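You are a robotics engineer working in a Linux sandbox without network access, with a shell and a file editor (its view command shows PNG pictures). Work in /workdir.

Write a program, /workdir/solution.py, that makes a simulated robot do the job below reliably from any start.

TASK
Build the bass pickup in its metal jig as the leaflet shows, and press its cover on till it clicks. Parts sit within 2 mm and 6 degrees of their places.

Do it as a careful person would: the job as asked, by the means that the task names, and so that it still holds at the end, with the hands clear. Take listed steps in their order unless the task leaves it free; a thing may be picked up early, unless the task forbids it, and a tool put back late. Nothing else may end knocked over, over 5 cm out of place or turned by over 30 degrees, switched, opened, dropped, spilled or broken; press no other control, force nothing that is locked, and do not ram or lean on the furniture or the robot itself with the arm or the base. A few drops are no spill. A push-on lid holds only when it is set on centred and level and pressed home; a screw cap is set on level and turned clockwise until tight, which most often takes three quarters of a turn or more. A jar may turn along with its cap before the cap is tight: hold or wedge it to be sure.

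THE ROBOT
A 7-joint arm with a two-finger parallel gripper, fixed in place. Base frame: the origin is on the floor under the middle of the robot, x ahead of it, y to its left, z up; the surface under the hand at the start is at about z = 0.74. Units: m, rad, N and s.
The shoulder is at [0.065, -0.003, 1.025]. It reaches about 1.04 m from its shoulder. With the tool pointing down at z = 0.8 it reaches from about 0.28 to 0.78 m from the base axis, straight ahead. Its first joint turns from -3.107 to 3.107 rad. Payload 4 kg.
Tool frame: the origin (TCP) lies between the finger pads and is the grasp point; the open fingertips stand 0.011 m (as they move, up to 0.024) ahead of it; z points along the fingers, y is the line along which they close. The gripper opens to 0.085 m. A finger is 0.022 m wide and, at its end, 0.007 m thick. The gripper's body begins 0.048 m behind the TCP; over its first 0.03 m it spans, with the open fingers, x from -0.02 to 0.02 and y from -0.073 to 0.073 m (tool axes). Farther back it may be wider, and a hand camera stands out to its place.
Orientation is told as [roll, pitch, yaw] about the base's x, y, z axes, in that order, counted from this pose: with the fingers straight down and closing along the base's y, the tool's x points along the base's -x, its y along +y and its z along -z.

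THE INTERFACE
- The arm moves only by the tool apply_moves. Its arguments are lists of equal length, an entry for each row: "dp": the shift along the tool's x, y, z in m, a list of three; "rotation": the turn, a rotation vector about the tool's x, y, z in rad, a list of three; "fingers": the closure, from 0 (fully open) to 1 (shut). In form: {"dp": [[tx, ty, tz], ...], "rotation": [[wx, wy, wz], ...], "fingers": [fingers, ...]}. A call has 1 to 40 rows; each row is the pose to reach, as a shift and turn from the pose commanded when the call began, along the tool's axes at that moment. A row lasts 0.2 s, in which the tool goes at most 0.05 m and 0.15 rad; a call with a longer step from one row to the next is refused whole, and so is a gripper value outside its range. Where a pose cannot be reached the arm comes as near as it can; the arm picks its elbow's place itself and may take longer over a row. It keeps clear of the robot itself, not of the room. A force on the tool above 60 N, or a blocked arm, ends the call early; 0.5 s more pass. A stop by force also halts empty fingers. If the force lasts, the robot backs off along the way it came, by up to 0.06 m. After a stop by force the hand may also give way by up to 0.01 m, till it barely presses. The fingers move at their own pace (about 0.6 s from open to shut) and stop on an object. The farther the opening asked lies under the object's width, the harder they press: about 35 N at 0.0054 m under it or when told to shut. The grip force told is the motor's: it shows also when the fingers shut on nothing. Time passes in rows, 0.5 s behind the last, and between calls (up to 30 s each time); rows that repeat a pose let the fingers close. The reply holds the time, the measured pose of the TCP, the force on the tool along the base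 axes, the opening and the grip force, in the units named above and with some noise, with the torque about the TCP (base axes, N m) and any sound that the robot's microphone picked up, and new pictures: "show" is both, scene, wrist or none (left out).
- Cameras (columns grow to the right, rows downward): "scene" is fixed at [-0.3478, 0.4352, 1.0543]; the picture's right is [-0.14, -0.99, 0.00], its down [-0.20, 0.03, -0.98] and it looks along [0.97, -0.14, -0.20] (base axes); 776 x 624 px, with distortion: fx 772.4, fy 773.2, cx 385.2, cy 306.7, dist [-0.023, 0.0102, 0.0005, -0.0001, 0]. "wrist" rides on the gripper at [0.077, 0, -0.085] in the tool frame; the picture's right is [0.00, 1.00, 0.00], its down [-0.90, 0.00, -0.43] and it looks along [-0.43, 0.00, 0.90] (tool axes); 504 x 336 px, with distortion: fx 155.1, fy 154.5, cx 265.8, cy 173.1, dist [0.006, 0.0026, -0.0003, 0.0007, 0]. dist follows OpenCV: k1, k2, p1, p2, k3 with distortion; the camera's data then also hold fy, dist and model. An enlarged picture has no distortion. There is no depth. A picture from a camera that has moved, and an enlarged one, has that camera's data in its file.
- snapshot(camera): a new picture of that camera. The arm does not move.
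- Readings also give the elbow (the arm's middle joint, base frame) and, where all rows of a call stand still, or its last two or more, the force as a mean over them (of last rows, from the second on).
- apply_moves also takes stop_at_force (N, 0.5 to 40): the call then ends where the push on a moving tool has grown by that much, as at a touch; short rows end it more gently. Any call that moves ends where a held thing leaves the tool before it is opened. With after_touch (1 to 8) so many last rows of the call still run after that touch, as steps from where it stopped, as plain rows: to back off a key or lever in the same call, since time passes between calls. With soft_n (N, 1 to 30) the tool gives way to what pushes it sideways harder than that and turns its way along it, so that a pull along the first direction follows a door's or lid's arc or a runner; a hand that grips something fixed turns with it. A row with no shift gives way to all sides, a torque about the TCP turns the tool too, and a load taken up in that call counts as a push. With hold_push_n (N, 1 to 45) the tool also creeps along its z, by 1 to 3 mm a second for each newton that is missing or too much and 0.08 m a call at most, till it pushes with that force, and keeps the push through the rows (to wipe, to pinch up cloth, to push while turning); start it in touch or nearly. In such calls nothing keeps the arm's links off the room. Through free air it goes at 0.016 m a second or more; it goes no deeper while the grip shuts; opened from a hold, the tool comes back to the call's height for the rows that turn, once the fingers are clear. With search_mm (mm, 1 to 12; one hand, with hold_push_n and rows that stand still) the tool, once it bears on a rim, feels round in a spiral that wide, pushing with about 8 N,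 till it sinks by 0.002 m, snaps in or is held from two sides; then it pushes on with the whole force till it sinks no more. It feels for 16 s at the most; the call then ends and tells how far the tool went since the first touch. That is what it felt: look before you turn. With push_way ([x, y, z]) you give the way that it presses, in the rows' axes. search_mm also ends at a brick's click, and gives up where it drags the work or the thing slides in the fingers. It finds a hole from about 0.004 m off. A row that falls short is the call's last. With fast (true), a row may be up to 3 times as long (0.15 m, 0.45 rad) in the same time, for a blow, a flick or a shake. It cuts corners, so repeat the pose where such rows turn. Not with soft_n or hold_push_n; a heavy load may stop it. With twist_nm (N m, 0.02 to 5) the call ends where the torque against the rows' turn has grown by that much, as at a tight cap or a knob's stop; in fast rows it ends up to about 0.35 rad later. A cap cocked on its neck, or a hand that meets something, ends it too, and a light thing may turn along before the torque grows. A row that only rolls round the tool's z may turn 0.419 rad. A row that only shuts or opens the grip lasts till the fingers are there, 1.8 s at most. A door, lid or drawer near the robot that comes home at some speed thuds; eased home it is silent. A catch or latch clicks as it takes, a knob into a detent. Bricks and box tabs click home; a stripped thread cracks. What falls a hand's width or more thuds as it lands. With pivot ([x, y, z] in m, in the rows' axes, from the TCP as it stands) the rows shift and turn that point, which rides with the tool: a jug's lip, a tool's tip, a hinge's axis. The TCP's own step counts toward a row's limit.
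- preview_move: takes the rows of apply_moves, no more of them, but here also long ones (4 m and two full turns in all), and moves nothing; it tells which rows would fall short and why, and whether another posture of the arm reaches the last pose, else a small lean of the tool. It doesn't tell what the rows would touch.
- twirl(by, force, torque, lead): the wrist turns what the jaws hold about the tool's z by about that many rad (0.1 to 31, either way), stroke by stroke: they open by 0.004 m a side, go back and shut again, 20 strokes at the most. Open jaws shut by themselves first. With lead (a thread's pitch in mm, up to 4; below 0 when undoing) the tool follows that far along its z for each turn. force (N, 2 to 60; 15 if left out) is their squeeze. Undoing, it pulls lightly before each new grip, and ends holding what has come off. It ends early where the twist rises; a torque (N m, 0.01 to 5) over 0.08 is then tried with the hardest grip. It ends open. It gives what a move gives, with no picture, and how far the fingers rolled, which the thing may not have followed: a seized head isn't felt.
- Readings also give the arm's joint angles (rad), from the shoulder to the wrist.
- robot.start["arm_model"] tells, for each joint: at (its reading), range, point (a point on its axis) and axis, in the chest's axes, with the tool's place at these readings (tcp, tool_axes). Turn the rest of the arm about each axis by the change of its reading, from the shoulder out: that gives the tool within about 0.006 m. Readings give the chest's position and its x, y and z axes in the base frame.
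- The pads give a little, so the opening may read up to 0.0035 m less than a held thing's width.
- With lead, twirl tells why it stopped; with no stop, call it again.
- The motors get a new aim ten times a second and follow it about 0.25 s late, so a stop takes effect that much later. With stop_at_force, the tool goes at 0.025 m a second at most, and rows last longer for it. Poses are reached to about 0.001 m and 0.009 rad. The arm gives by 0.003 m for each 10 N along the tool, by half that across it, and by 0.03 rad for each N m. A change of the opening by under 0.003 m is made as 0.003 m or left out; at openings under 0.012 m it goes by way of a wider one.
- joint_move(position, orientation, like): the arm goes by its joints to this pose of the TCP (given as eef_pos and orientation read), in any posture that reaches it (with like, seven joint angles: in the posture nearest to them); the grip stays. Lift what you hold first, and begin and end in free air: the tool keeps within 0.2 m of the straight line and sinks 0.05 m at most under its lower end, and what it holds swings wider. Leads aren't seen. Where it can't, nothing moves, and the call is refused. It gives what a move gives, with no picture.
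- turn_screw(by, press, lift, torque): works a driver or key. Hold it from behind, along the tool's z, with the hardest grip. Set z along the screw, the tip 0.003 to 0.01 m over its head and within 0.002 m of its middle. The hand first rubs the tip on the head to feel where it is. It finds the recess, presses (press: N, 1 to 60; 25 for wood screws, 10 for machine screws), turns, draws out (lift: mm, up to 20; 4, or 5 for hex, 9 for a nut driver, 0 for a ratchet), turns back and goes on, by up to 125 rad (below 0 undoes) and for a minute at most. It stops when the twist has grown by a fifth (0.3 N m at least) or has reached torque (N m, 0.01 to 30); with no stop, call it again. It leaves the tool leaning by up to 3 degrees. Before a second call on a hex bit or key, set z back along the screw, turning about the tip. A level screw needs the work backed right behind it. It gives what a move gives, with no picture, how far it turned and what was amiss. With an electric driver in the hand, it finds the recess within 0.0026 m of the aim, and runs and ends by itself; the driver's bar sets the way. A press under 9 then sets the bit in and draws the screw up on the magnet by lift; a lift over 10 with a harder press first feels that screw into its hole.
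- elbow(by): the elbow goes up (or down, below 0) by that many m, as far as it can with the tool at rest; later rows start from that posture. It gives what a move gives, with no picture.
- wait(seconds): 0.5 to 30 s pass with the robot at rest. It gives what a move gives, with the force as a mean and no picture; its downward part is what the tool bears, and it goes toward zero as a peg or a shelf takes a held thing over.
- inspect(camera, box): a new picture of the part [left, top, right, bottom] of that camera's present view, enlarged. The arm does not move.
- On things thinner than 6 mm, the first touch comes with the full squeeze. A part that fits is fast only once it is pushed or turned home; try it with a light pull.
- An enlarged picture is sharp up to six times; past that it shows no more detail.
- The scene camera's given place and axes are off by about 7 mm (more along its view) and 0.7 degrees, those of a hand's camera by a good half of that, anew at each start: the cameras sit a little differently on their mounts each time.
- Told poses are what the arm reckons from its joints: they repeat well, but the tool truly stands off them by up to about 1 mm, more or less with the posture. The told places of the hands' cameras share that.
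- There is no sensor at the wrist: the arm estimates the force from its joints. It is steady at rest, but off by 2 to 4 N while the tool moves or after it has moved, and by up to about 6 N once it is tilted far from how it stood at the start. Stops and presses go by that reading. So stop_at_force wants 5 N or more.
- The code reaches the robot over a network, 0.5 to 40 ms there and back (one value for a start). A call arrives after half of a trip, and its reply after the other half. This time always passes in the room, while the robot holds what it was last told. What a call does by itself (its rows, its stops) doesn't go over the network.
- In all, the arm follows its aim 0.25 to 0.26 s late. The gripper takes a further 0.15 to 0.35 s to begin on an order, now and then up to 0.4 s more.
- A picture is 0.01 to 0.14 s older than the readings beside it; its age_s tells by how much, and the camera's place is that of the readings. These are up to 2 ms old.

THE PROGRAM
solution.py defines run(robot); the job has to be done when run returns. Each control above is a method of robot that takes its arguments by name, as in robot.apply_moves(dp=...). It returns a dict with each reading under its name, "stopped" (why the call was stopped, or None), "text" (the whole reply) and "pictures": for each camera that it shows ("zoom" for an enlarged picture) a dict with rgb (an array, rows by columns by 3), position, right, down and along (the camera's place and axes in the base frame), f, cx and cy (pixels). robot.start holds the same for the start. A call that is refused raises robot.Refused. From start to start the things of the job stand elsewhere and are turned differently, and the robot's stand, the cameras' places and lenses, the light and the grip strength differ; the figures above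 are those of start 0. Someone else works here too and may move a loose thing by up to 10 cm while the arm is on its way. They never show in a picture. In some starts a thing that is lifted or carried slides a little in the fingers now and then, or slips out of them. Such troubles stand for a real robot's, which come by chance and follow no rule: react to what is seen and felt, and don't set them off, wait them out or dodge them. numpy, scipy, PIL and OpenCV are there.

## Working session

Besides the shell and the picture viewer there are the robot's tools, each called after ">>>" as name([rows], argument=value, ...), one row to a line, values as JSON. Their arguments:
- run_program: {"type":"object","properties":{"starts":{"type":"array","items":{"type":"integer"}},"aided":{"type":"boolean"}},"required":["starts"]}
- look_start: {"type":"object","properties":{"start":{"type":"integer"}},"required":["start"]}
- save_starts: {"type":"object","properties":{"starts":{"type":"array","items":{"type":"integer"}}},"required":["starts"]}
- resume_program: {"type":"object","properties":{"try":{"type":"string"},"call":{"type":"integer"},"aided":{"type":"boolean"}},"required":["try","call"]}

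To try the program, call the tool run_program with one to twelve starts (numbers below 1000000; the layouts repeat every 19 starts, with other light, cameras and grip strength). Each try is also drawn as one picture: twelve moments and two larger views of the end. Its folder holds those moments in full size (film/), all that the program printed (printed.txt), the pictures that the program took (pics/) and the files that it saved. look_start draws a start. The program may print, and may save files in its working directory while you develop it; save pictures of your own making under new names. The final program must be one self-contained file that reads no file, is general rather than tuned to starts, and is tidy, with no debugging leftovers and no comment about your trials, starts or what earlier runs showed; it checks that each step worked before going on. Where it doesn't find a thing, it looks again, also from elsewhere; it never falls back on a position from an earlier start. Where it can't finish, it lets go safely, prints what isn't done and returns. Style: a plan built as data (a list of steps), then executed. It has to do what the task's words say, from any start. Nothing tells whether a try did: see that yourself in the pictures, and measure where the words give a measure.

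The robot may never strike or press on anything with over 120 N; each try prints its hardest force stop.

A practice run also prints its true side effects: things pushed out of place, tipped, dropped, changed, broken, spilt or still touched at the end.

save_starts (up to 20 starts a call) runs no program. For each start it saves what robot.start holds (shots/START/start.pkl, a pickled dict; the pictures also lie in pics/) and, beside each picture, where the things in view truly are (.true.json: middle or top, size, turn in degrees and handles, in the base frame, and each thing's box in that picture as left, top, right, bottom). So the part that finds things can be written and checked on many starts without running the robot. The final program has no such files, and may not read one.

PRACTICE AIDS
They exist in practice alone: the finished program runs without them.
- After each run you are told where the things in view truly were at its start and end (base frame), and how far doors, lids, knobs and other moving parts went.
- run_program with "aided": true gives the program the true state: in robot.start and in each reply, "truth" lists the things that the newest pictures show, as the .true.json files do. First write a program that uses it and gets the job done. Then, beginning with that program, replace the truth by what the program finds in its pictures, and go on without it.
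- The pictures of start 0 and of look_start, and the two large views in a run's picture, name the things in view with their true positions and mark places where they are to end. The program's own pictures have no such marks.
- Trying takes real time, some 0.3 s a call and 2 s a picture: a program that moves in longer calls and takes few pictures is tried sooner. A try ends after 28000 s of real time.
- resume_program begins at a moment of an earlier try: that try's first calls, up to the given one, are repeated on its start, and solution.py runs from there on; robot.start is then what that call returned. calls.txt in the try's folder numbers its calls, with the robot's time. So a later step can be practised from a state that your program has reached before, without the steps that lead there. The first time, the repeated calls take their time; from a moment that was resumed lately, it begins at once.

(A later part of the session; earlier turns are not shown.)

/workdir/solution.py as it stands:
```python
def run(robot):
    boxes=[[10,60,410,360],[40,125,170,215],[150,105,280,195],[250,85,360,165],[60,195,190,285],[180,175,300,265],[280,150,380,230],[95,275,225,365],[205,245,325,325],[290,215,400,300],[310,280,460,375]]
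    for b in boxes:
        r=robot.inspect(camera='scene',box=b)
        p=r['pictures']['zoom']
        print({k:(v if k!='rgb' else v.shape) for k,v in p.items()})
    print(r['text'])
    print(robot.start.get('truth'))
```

View /workdir/v/a.png

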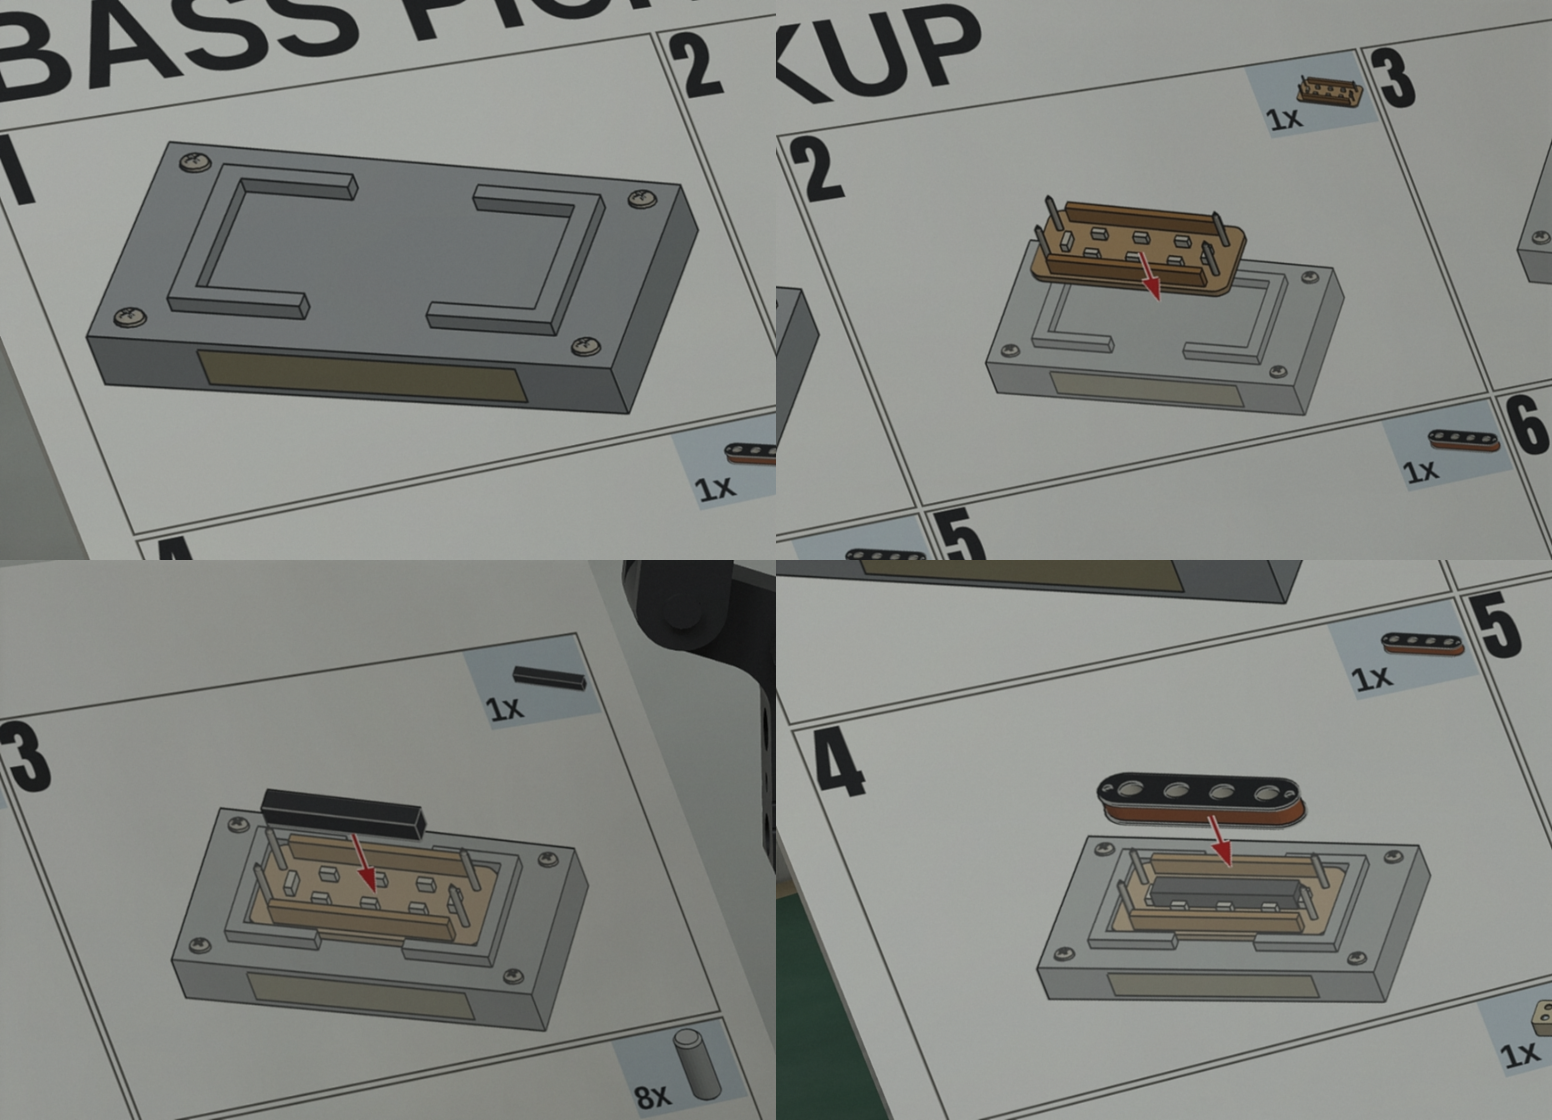

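View /workdir/v/b.png

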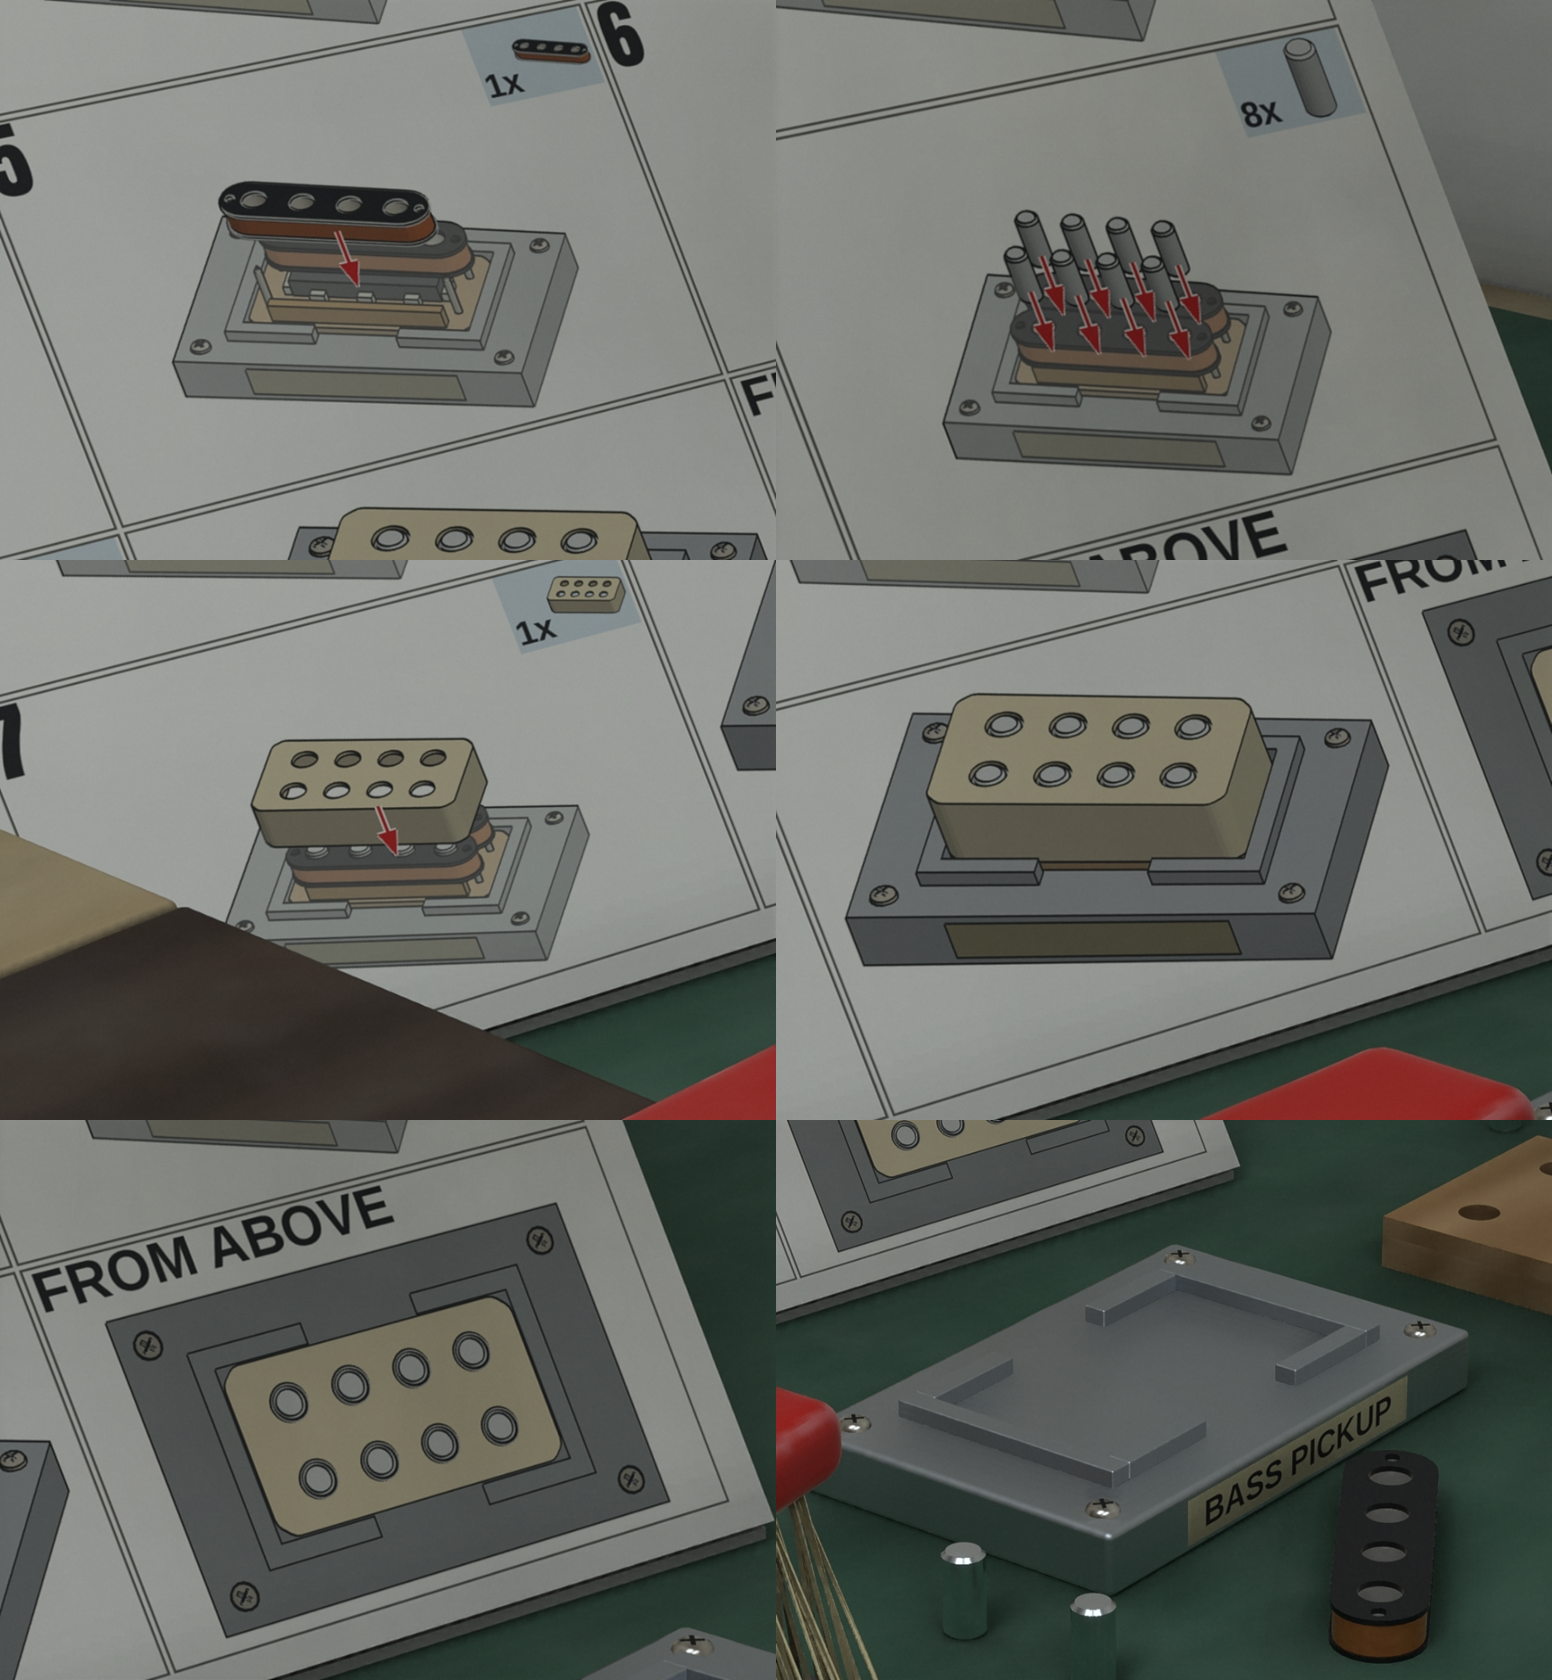

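View /workdir/runs/002_start6/film.png

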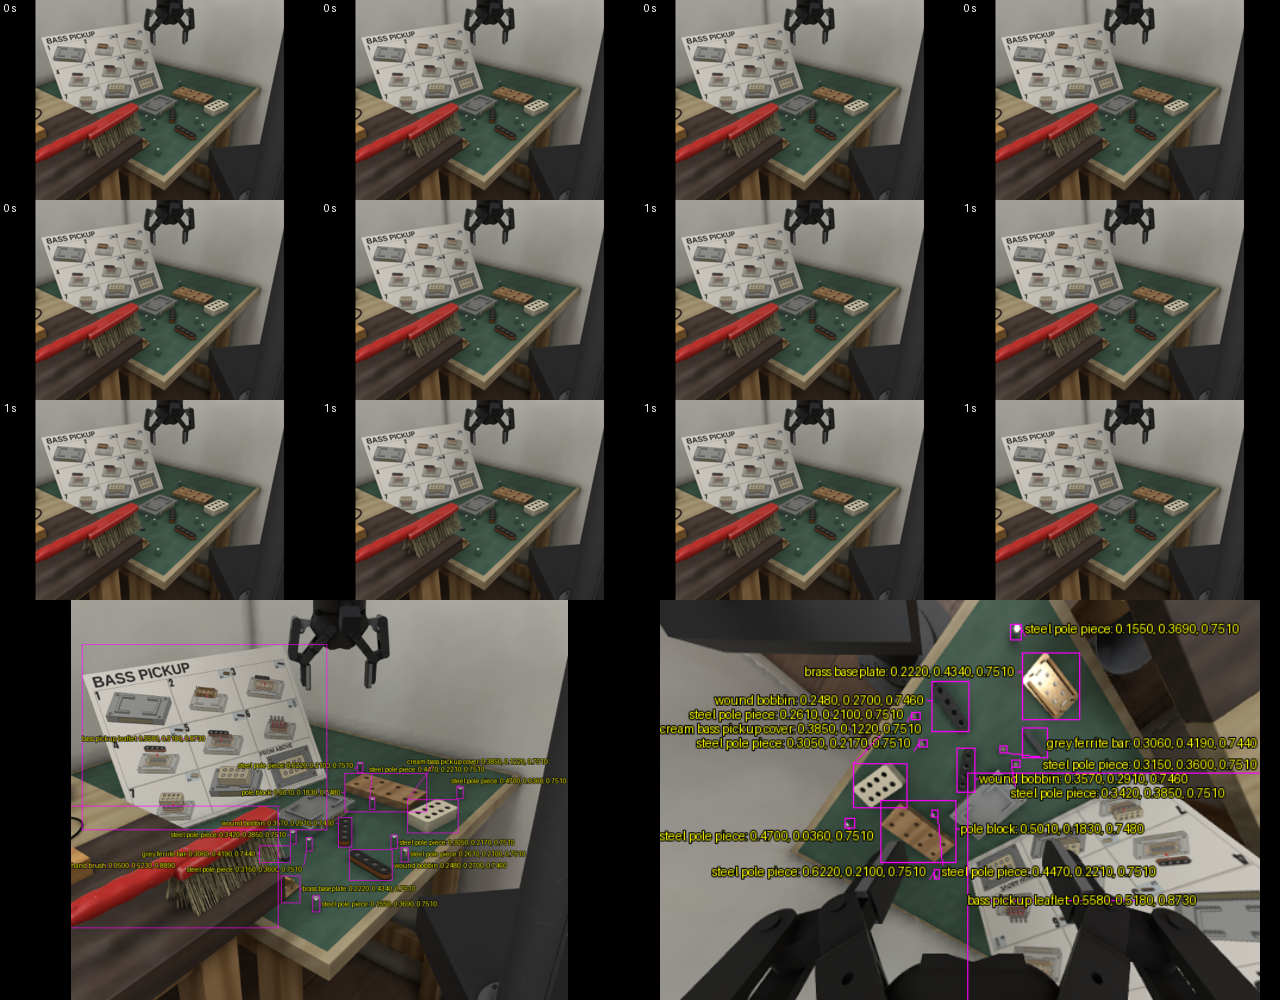

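```bash
cd /workdir; mkdir -p dev; cat > dev/lib0.py <<'EOF'
import numpy as np, pickle, time
from scipy.spatial.transform import Rotation as Rot
R0=np.diag([-1.,1.,-1.])
def Rz(a): return Rot.from_rotvec([0,0,a]).as_matrix()
def down(yaw): return Rz(yaw)@R0
def meas(r): return np.array(r['eef_pos']), Rot.from_euler('xyz',r['orientation']).as_matrix()@R0
class Arm:
    def __init__(s,robot):
        s.r=robot; s.last=robot.start; s.p,s.R=meas(robot.start); s.f=0.; s.log=[]
    def go(s,p,R=None,f=None,step=0.04,hold=2,**kw):
        p=np.array(p,float); R=s.R if R is None else R; f=s.f if f is None else f
        d=s.R.T@(p-s.p); w=Rot.from_matrix(s.R.T@R).as_rotvec()
        n=max(1,int(np.ceil(max(np.linalg.norm(d)/step,np.linalg.norm(w)/0.14))))
        ts=[(i+1)/n for i in range(n)]+[1]*hold
        r=s.r.apply_moves(dp=[(d*t).tolist() for t in ts],rotation=[(w*t).tolist() for t in ts],fingers=[f]*len(ts),**kw)
        s.p,s.R,s.f,s.last=p,R,f,r
        mp,mR=meas(r)
        print('go',np.round(p,4),'err mm',np.round((mp-p)*1e3,1),'rot mrad',np.round(Rot.from_matrix(mR@R.T).as_rotvec()*1e3,1),'F',r['wrist_force'],'w',r['width'],r['gripper_force'],'q',r['joint angles'],r['stopped'],'t',r['time'])
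        return r
    def zoom(s,box,tag='',cam='wrist'):
        r=s.r.inspect(camera=cam,box=[int(b) for b in box])
        s.log.append(dict(tag=tag,pic=r['pictures']['zoom'],last={k:v for k,v in s.last.items() if k!='pictures'},box=box,keys=list(r.keys()),text=r['text']))
        return r['pictures']['zoom']
    def at(s,X,w,h,tag=''):
        mp,mR=meas(s.last)
        st=s.r.start; c=st['pictures']['wrist']; p0,Rs=meas(st)
        Rc=Rs.T@np.array([c['right'],c['down'],c['along']]).T; tc=Rs.T@(c['position']-p0)
        q=Rc.T@(mR.T@(np.array(X)-mp)-tc); u=c['cx']+c['f']*q[0]/q[2]; v=c['cy']+c['f']*q[1]/q[2]
        return s.zoom([u-w/2,v-h/2,u+w/2,v+h/2],tag)
    def save(s): pickle.dump(s.log,open('log.pkl','wb'))
EOF
cat > dev/e1.py <<'EOF'
def run(robot):
    a=Arm(robot); D=np.radians
    T={}
    for t in robot.start['truth']: T.setdefault(t['name'],[]).append(t)
    def views(name,c,yaw,w=168,h=112):
        c=np.array(c)
        for k,(back,z,dy) in enumerate([(0.077,0.80,0),(0.02,0.80,0),(0.02,0.80,-90)]):
            R=down(D(yaw+dy)); p=c-R[:,0]*back; p[2]=z
            a.go([a.p[0],a.p[1],0.87],hold=0)
            a.go([p[0],p[1],0.87],R,hold=0); a.go(p,R)
            a.at(c,w,h,f'{name}{k}')
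    a.go([0.36,0.28,1.0],down(D(-45)))
    a.zoom([0,0,504,336],'all')
    a.zoom([130,0,400,250],'mid')
    views('base',T['brass baseplate'][0]['centre'],-132+90)
    views('bob',T['wound bobbin'][0]['centre'],-12-90)
    views('cover',T['cream bass pickup cover'][0]['centre'],-58+90-180)
    views('jig',[0.43,0.35,0.76],-135,210,140)
    print(a.last['text']); print(a.log[-1]['keys'],a.log[-1]['text'])
    for l in a.log: print(l['tag'],l['pic']['rgb'].shape,l['pic']['f'])
    a.save()
EOF
cat dev/lib0.py dev/e1.py > solution.py
```

```text
(no output)
```

>>> run_program(starts=[6], aided=true)

```text
start 6: the program ran to its end; ended at 54 s after 51 calls; force stops 0; side effects: none; picture: runs/003_start6/film.png
truly, at the start (base frame, m): brass baseplate middle [0.222, 0.434, 0.751], turned -132.0 degrees; grey ferrite bar middle [0.306, 0.419, 0.744], turned 44.0 degrees; wound bobbin middle [0.357, 0.291, 0.746], turned -12.0 degrees; wound bobbin middle [0.248, 0.27, 0.746], turned -146.0 degrees; steel pole piece middle [0.261, 0.21, 0.751], turned -20.0 degrees; steel pole piece middle [0.47, 0.036, 0.751], turned -44.0 degrees; steel pole piece middle [0.315, 0.36, 0.751], turned 19.0 degrees; steel pole piece middle [0.447, 0.221, 0.751], turned -63.0 degrees; steel pole piece middle [0.622, 0.21, 0.751], turned -128.0 degrees; steel pole piece middle [0.155, 0.369, 0.751], turned 141.0 degrees; steel pole piece middle [0.305, 0.217, 0.751], turned 59.0 degrees; steel pole piece middle [0.342, 0.385, 0.751], turned 156.0 degrees; cream bass pickup cover middle [0.385, 0.122, 0.751], turned -58.0 degrees; pole block middle [0.501, 0.183, 0.748], turned -45.0 degrees; hand brush middle [0.05, 0.523, 0.889], turned -43.0 degrees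; bass pickup leaflet middle [0.558, 0.518, 0.873], turned -57.0 degrees
truly, at the end (base frame, m): brass baseplate middle [0.222, 0.434, 0.751], turned -132.0 degrees; grey ferrite bar middle [0.306, 0.419, 0.744], turned 44.0 degrees; wound bobbin middle [0.357, 0.291, 0.746], turned -12.0 degrees; wound bobbin middle [0.248, 0.27, 0.746], turned -146.0 degrees; steel pole piece middle [0.261, 0.21, 0.751], turned -20.0 degrees; steel pole piece middle [0.47, 0.036, 0.751], turned -44.0 degrees; steel pole piece middle [0.315, 0.36, 0.751], turned 19.0 degrees; steel pole piece middle [0.447, 0.221, 0.751], turned -63.0 degrees; steel pole piece middle [0.622, 0.21, 0.751], turned -128.0 degrees; steel pole piece middle [0.155, 0.369, 0.751], turned 141.0 degrees; steel pole piece middle [0.305, 0.217, 0.751], turned 59.0 degrees; steel pole piece middle [0.342, 0.385, 0.751], turned 156.0 degrees; cream bass pickup cover middle [0.385, 0.122, 0.751], turned -58.0 degrees; bass pickup leaflet middle [0.558, 0.518, 0.873], turned -57.0 degrees; pole block middle [0.501, 0.183, 0.748], turned -45.0 degrees; hand brush middle [0.027, 0.538, 0.889], turned -23.0 degrees
39  0.87  ] err mm [-0.4  0.   0.2] rot mrad [ 4.3 -3.2 -1.3] F [-1.1, -0.2, -0.1] w 0.0852 0.0 q [1.171, 0.492, 1.04, 2.131, -0.588, 0.833, -0.782] None t 41.2
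go [0.3756 0.2956 0.87  ] err mm [ 0.8 -0.7  0. ] rot mrad [ 0.7 -2.1  0.2] F [0.4, -1.6, 0.4] w 0.0852 0.2 q [1.093, 0.529, 0.496, 1.834, -0.321, 0.857, 0.344] None t 44.3
go [0.3756 0.2956 0.8   ] err mm [ 0.  -0.5 -0.2] rot mrad [ 4.2 -1.4 -1.8] F [0.5, -1.6, 2.5] w 0.0852 0.1 q [1.028, 0.653, 0.408, 1.902, -0.403, 0.665, 0.41] None t 45.6
go [0.3756 0.2956 0.87  ] err mm [-0.1 -0.1  0.3] rot mrad [ 6.4 -3.5 -1.8] F [0.2, -0.6, 0.6] w 0.0852 0.1 q [1.093, 0.525, 0.496, 1.84, -0.325, 0.852, 0.344] None t 46.6
go [0.4159 0.3359 0.87  ] err mm [ 0.3 -0.4  0.1] rot mrad [ 0.   0.  -1.8] F [-0.1, 0.2, 1.6] w 0.0852 0.1 q [1.052, 0.634, 0.475, 1.632, -0.339, 0.958, 0.323] None t 47.5
go [0.4159 0.3359 0.8   ] err mm [-0.2 -0.1  0. ] rot mrad [ 4.2 -1.4 -1.8] F [0.3, -0.5, 2.0] w 0.0852 0.2 q [1.028, 0.745, 0.435, 1.698, -0.415, 0.789, 0.386] None t 48.8
go [0.4159 0.3359 0.87  ] err mm [ 0.1 -0.3  0.5] rot mrad [ 4.9 -2.1 -1.8] F [-0.6, 0.7, 0.2] w 0.0852 0.1 q [1.054, 0.632, 0.475, 1.635, -0.339, 0.953, 0.323] None t 49.9
go [0.4159 0.3641 0.87  ] err mm [ 0.  -0.5 -0.3] rot mrad [-0.  -4.2 -0.2] F [0.3, -0.2, 1.4] w 0.0852 0.0 q [1.3, 0.771, 0.876, 1.571, -0.641, 1.103, -1.054] None t 52.9
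go [0.4159 0.3641 0.8   ] err mm [ 0.1 -0.6 -0.3] rot mrad [-2.1  0.7 -5.2] F [-1.3, -0.4, 2.3] w 0.0852 0.1 q [1.267, 0.878, 0.813, 1.627, -0.74, 0.972, -0.986] None t 54.2
time: 54.2
eef_pos: [0.416, 0.3635, 0.7997]
orientation: [0.002, 0.001, 2.351]
wrist_force: [-1.3, -0.4, 2.3]
mean force: [-0.88, 0.13, 1.73]
torque: [0.05, -0.23, 0.09]
width: 0.0852
gripper_force: 0.1
joint angles: [1.267, 0.878, 0.813, 1.627, -0.74, 0.972, -0.986]
elbow: [0.1648, 0.31, 1.2901]
joints allow a turn about the tool's z of: [2.269, -5.411]
chest position: [-0.0001, -0.0001, 1.0248]
chest axes: [[1.0, 0.0, 0.0], [0.0, 1.0, 0.0], [0.0, 0.0, 1.0]]
['stopped', 'text', '2.36 times; it has an f, cx and cy of its own', 'truth', 'pictures'] 2.36 times; it has an f, cx and cy of its own
all (332, 504, 3) 154.2
mid (332, 504, 3) 206.9
base0 (332, 504, 3) 461.0
base1 (332, 504, 3) 458.3
base2 (332, 504, 3) 458.3
bob0 (332, 504, 3) 461.0
bob1 (332, 504, 3) 458.3
bob2 (332, 504, 3) 458.3
cover0 (332, 504, 3) 461.0
cover1 (332, 504, 3) 458.3
cover2 (332, 504, 3) 458.3
jig0 (332, 504, 3) 369.2
jig1 (332, 504, 3) 366.8
jig2 (332, 504, 3) 366.8
```

```bash
cd /workdir; ls runs; cat runs/003*/printed.txt | cut -c1-230; ls runs/003*
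```

```text
002_start6
003_start6
go [0.36 0.28 1.  ] err mm [0.1 0.1 0.7] rot mrad [ 1.4 -4.2 -1.6] F [-0.2, 0.8, 2.5] w 0.0852 0.0 q [0.817, 0.283, 0.089, 1.676, -0.024, 1.18, 1.634] None t 2.1
go [0.36 0.28 0.87] err mm [ 0.3 -0.2 -0.1] rot mrad [ 0.  -2.8  0.4] F [-0.7, 1.6, 0.2] w 0.0852 0.0 q [0.819, 0.461, 0.098, 1.897, -0.059, 0.785, 1.665] None t 3.5
go [0.2792 0.3825 0.87  ] err mm [-0.4  0.4  0.3] rot mrad [-1.3 -2.9 -2. ] F [-0.2, -0.5, 1.4] w 0.0852 0.0 q [1.086, 0.515, 0.049, 1.792, -0.028, 0.834, 1.384] None t 4.9
go [0.2792 0.3825 0.8   ] err mm [0.1 0.4 0.1] rot mrad [ 1.5 -1.3 -2. ] F [1.5, -0.2, 1.0] w 0.0852 0.1 q [1.087, 0.642, 0.058, 1.859, -0.054, 0.641, 1.408] None t 6.2
go [0.2792 0.3825 0.87  ] err mm [0.4 0.1 0.3] rot mrad [ 3.  -2.7 -2. ] F [0.0, 0.4, 1.0] w 0.0852 0.1 q [1.082, 0.513, 0.051, 1.794, -0.031, 0.831, 1.391] None t 7.3
go [0.2369 0.4206 0.87  ] err mm [ 0.4 -0.4  0.3] rot mrad [-1.3 -2.9 -2. ] F [0.8, -1.3, 0.4] w 0.0852 0.1 q [1.218, 0.543, 0.068, 1.74, -0.042, 0.86, 1.274] None t 8.2
go [0.2369 0.4206 0.8   ] err mm [ 0.5 -0.   0. ] rot mrad [-0.6 -2.2 -2. ] F [0.0, 0.2, 1.6] w 0.0852 0.1 q [1.201, 0.667, 0.045, 1.805, -0.042, 0.67, 1.274] None t 9.6
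go [0.2369 0.4206 0.87  ] err mm [ 0.3 -0.2  0.5] rot mrad [ 3.  -2.7 -2. ] F [-0.1, 0.7, 0.3] w 0.0852 0.2 q [1.215, 0.541, 0.066, 1.742, -0.044, 0.857, 1.278] None t 10.5
go [0.2086 0.4191 0.87  ] err mm [1.  0.3 0.1] rot mrad [ 3.5  0.9 -2.2] F [1.0, 0.8, 1.7] w 0.0852 0.1 q [1.56, 0.552, 0.492, 1.791, -0.332, 0.88, -0.08] None t 13.5
go [0.2086 0.4191 0.8   ] err mm [ 0.8 -0.2  0. ] rot mrad [1.3 1.5 1.8] F [0.2, 1.0, 2.4] w 0.0852 0.0 q [1.501, 0.672, 0.412, 1.855, -0.403, 0.696, -0.017] None t 14.8
go [0.2086 0.4191 0.87  ] err mm [0.8 0.2 0.4] rot mrad [4.2 1.6 1.8] F [0.6, 0.6, 2.4] w 0.0852 0.1 q [1.562, 0.552, 0.494, 1.792, -0.332, 0.878, -0.077] None t 15.9
go [0.341  0.2157 0.87  ] err mm [-0.1 -0.6  0. ] rot mrad [ 5.5 -3.2 -1.8] F [0.4, 1.0, 0.6] w 0.0852 0.1 q [0.958, 0.37, 0.4, 2.087, -0.218, 0.717, 0.941] None t 17.8
go [0.341  0.2157 0.8   ] err mm [ 0.2 -0.4 -0.5] rot mrad [ 0.1 -4.1 -3.8] F [0.0, 0.7, 2.9] w 0.0852 0.1 q [0.873, 0.531, 0.298, 2.157, -0.318, 0.49, 1.026] None t 19.2
go [0.341  0.2157 0.87  ] err mm [ 0.5 -0.2  0.5] rot mrad [ 1.9 -5.5 -3.8] F [0.4, -0.2, 0.6] w 0.0852 0.1 q [0.967, 0.37, 0.407, 2.086, -0.218, 0.719, 0.937] None t 20.3
go [0.3528 0.2714 0.87  ] err mm [-0.4 -0.1  0.1] rot mrad [-3.  -4.5 -3.8] F [0.2, -0.7, 1.0] w 0.0852 0.1 q [1.026, 0.454, 0.379, 1.941, -0.225, 0.785, 0.836] None t 21.2
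go [0.3528 0.2714 0.8   ] err mm [ 0.4 -0.   0.2] rot mrad [ 1.3 -3.4 -3.8] F [0.3, -0.6, 2.0] w 0.0852 0.0 q [0.976, 0.593, 0.323, 2.009, -0.325, 0.583, 0.927] None t 22.5
go [0.3528 0.2714 0.87  ] err mm [ 0.5 -0.2  0.1] rot mrad [ 3.8 -5.9 -3.8] F [-1.2, -0.6, 0.0] w 0.0852 0.0 q [1.025, 0.45, 0.38, 1.944, -0.23, 0.78, 0.843] None t 23.5
go [0.3374 0.2952 0.87  ] err mm [0.4 0.1 0.6] rot mrad [ 2.9 -0.6 -3.2] F [0.6, 0.8, 1.1] w 0.0852 0.0 q [1.379, 0.546, 0.812, 1.932, -0.513, 0.88, -0.515] None t 26.4
go [0.3374 0.2952 0.8   ] err mm [ 0.4 -0.4  0.1] rot mrad [ 2.9 -0.6 -2.2] F [0.0, -0.9, 1.4] w 0.0852 0.0 q [1.292, 0.675, 0.7, 1.998, -0.67, 0.709, -0.382] None t 27.7
go [0.3374 0.2952 0.87  ] err mm [ 0.4 -0.2  0.5] rot mrad [ 6.4 -3.4 -3.1] F [0.2, 0.4, -0.7] w 0.0852 0.2 q [1.379, 0.543, 0.81, 1.936, -0.513, 0.874, -0.513] None t 28.7
go [0.3197 0.0812 0.87  ] err mm [-0.7 -0.2  0.4] rot mrad [1.5 3.3 0.1] F [-0.7, 2.1, 0.2] w 0.0852 0.1 q [0.82, 0.234, 0.625, 2.325, -0.234, 0.642, 0.539] None t 30.4
go [0.3197 0.0812 0.8   ] err mm [-0.  -0.1 -0.5] rot mrad [0.  0.  0.1] F [-0.1, 0.5, 0.5] w 0.0852 0.0 q [0.613, 0.442, 0.408, 2.41, -0.503, 0.363, 0.794] None t 31.8
go [0.3197 0.0812 0.87  ] err mm [-0.  -0.5  0.4] rot mrad [ 4.3 -3.2  0.1] F [0.4, 0.2, 1.6] w 0.0852 0.0 q [0.817, 0.23, 0.621, 2.328, -0.232, 0.632, 0.539] None t 32.7
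go [0.368  0.1114 0.87  ] err mm [-0.2 -0.3  0.1] rot mrad [-1.1  1.7  0.1] F [-2.0, -0.5, 0.5] w 0.0852 0.0 q [0.827, 0.349, 0.614, 2.166, -0.304, 0.712, 0.55] None t 33.6
go [0.368  0.1114 0.8   ] err mm [-0.  -0.3  0. ] rot mrad [ 0.5 -0.8  0.1] F [0.9, -0.4, 2.6] w 0.0852 0.1 q [0.679, 0.513, 0.45, 2.241, -0.487, 0.478, 0.716] None t 35.0
go [0.368  0.1114 0.87  ] err mm [-0.3 -0.3 -0.2] rot mrad [ 3.3 -1.5  0.1] F [0.2, 1.8, -0.1] w 0.0852 0.1 q [0.808, 0.342, 0.592, 2.171, -0.298, 0.702, 0.545] None t 35.9
go [0.3744 0.139  0.87  ] err mm [-0.3  0.   0.7] rot mrad [ 1.1 -1.7 -5.3] F [0.7, -0.3, 0.2] w 0.0852 0.0 q [1.176, 0.494, 1.045, 2.129, -0.586, 0.838, -0.787] None t 38.9
go [0.3744 0.139  0.8   ] err mm [-0.4 -0.7  0. ] rot mrad [ 1.9 -1.2 -1.3] F [0.5, 0.4, 2.9] w 0.0852 0.2 q [1.009, 0.63, 0.838, 2.201, -0.808, 0.653, -0.597] None t 40.2
go [0.3744 0.139  0.87  ] err mm [-0.4  0.   0.2] rot mrad [ 4.3 -3.2 -1.3] F [-1.1, -0.2, -0.1] w 0.0852 0.0 q [1.171, 0.492, 1.04, 2.131, -0.588, 0.833, -0.782] None t 41.2
go [0.3756 0.2956 0.87  ] err mm [ 0.8 -0.7  0. ] rot mrad [ 0.7 -2.1  0.2] F [0.4, -1.6, 0.4] w 0.0852 0.2 q [1.093, 0.529, 0.496, 1.834, -0.321, 0.857, 0.344] None t 44.3
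go [0.3756 0.2956 0.8   ] err mm [ 0.  -0.5 -0.2] rot mrad [ 4.2 -1.4 -1.8] F [0.5, -1.6, 2.5] w 0.0852 0.1 q [1.028, 0.653, 0.408, 1.902, -0.403, 0.665, 0.41] None t 45.6
go [0.3756 0.2956 0.87  ] err mm [-0.1 -0.1  0.3] rot mrad [ 6.4 -3.5 -1.8] F [0.2, -0.6, 0.6] w 0.0852 0.1 q [1.093, 0.525, 0.496, 1.84, -0.325, 0.852, 0.344] None t 46.6
go [0.4159 0.3359 0.87  ] err mm [ 0.3 -0.4  0.1] rot mrad [ 0.   0.  -1.8] F [-0.1, 0.2, 1.6] w 0.0852 0.1 q [1.052, 0.634, 0.475, 1.632, -0.339, 0.958, 0.323] None t 47.5
go [0.4159 0.3359 0.8   ] err mm [-0.2 -0.1  0. ] rot mrad [ 4.2 -1.4 -1.8] F [0.3, -0.5, 2.0] w 0.0852 0.2 q [1.028, 0.745, 0.435, 1.698, -0.415, 0.789, 0.386] None t 48.8
go [0.4159 0.3359 0.87  ] err mm [ 0.1 -0.3  0.5] rot mrad [ 4.9 -2.1 -1.8] F [-0.6, 0.7, 0.2] w 0.0852 0.1 q [1.054, 0.632, 0.475, 1.635, -0.339, 0.953, 0.323] None t 49.9
go [0.4159 0.3641 0.87  ] err mm [ 0.  -0.5 -0.3] rot mrad [-0.  -4.2 -0.2] F [0.3, -0.2, 1.4] w 0.0852 0.0 q [1.3, 0.771, 0.876, 1.571, -0.641, 1.103, -1.054] None t 52.9
go [0.4159 0.3641 0.8   ] err mm [ 0.1 -0.6 -0.3] rot mrad [-2.1  0.7 -5.2] F [-1.3, -0.4, 2.3] w 0.0852 0.1 q [1.267, 0.878, 0.813, 1.627, -0.74, 0.972, -0.986] None t 54.2
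time: 54.2
eef_pos: [0.416, 0.3635, 0.7997]
orientation: [0.002, 0.001, 2.351]
wrist_force: [-1.3, -0.4, 2.3]
mean force: [-0.88, 0.13, 1.73]
torque: [0.05, -0.23, 0.09]
width: 0.0852
gripper_force: 0.1
joint angles: [1.267, 0.878, 0.813, 1.627, -0.74, 0.972, -0.986]
elbow: [0.1648, 0.31, 1.2901]
joints allow a turn about the tool's z of: [2.269, -5.411]
chest position: [-0.0001, -0.0001, 1.0248]
chest axes: [[1.0, 0.0, 0.0], [0.0, 1.0, 0.0], [0.0, 0.0, 1.0]]
['stopped', 'text', '2.36 times; it has an f, cx and cy of its own', 'truth', 'pictures'] 2.36 times; it has an f, cx and cy of its own
all (332, 504, 3) 154.2
mid (332, 504, 3) 206.9
base0 (332, 504, 3) 461.0
base1 (332, 504, 3) 458.3
base2 (332, 504, 3) 458.3
bob0 (332, 504, 3) 461.0
bob1 (332, 504, 3) 458.3
bob2 (332, 504, 3) 458.3
cover0 (332, 504, 3) 461.0
cover1 (332, 504, 3) 458.3
cover2 (332, 504, 3) 458.3
jig0 (332, 504, 3) 369.2
jig1 (332, 504, 3) 366.8
jig2 (332, 504, 3) 366.8
calls.txt
film
film.png
log.pkl
pics
printed.txt
solution.py
```

```bash
cd /workdir; ls runs/003*/film; cat > dev/mont.py <<'EOF'
import sys,cv2,glob,numpy as np
def mont(ims,cols,out,size=None,labels=None):
    if size is None: size=(ims[0].shape[1],ims[0].shape[0])
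    o=[]
    for k,i in enumerate(ims):
        s=min(size[0]/i.shape[1],size[1]/i.shape[0]); j=cv2.resize(i,None,fx=s,fy=s,interpolation=cv2.INTER_AREA if s<1 else cv2.INTER_CUBIC)[:size[1],:size[0]]
        c=np.zeros((size[1],size[0],3),np.uint8); c[:j.shape[0],:j.shape[1]]=j
        if labels: cv2.putText(c,str(labels[k]),(4,16),0,0.5,(0,255,255),1,cv2.LINE_AA)
        o.append(c)
    while len(o)%cols: o.append(o[0]*0)
    cv2.imwrite(out,np.vstack([np.hstack(o[r:r+cols]) for r in range(0,len(o),cols)]))
if __name__=='__main__':
    fs=sys.argv[4:]; w,h=map(int,sys.argv[3].split('x'))
    mont([cv2.imread(f) for f in fs],int(sys.argv[2]),sys.argv[1],(w,h),[f.split('/')[-1] for f in fs])
EOF
python3 dev/mont.py v/a.png 3 520x420 $(ls runs/003*/film/* | head -6); python3 dev/mont.py v/b.png 3 630x415 $(ls runs/003*/pics/*zoom.png | tail -12)
```

```text
00_0s.png
01_6s.png
02_13s.png
03_13s.png
04_19s.png
05_26s.png
06_32s.png
07_39s.png
08_44s.png
09_44s.png
10_50s.png
11_54s.png
```

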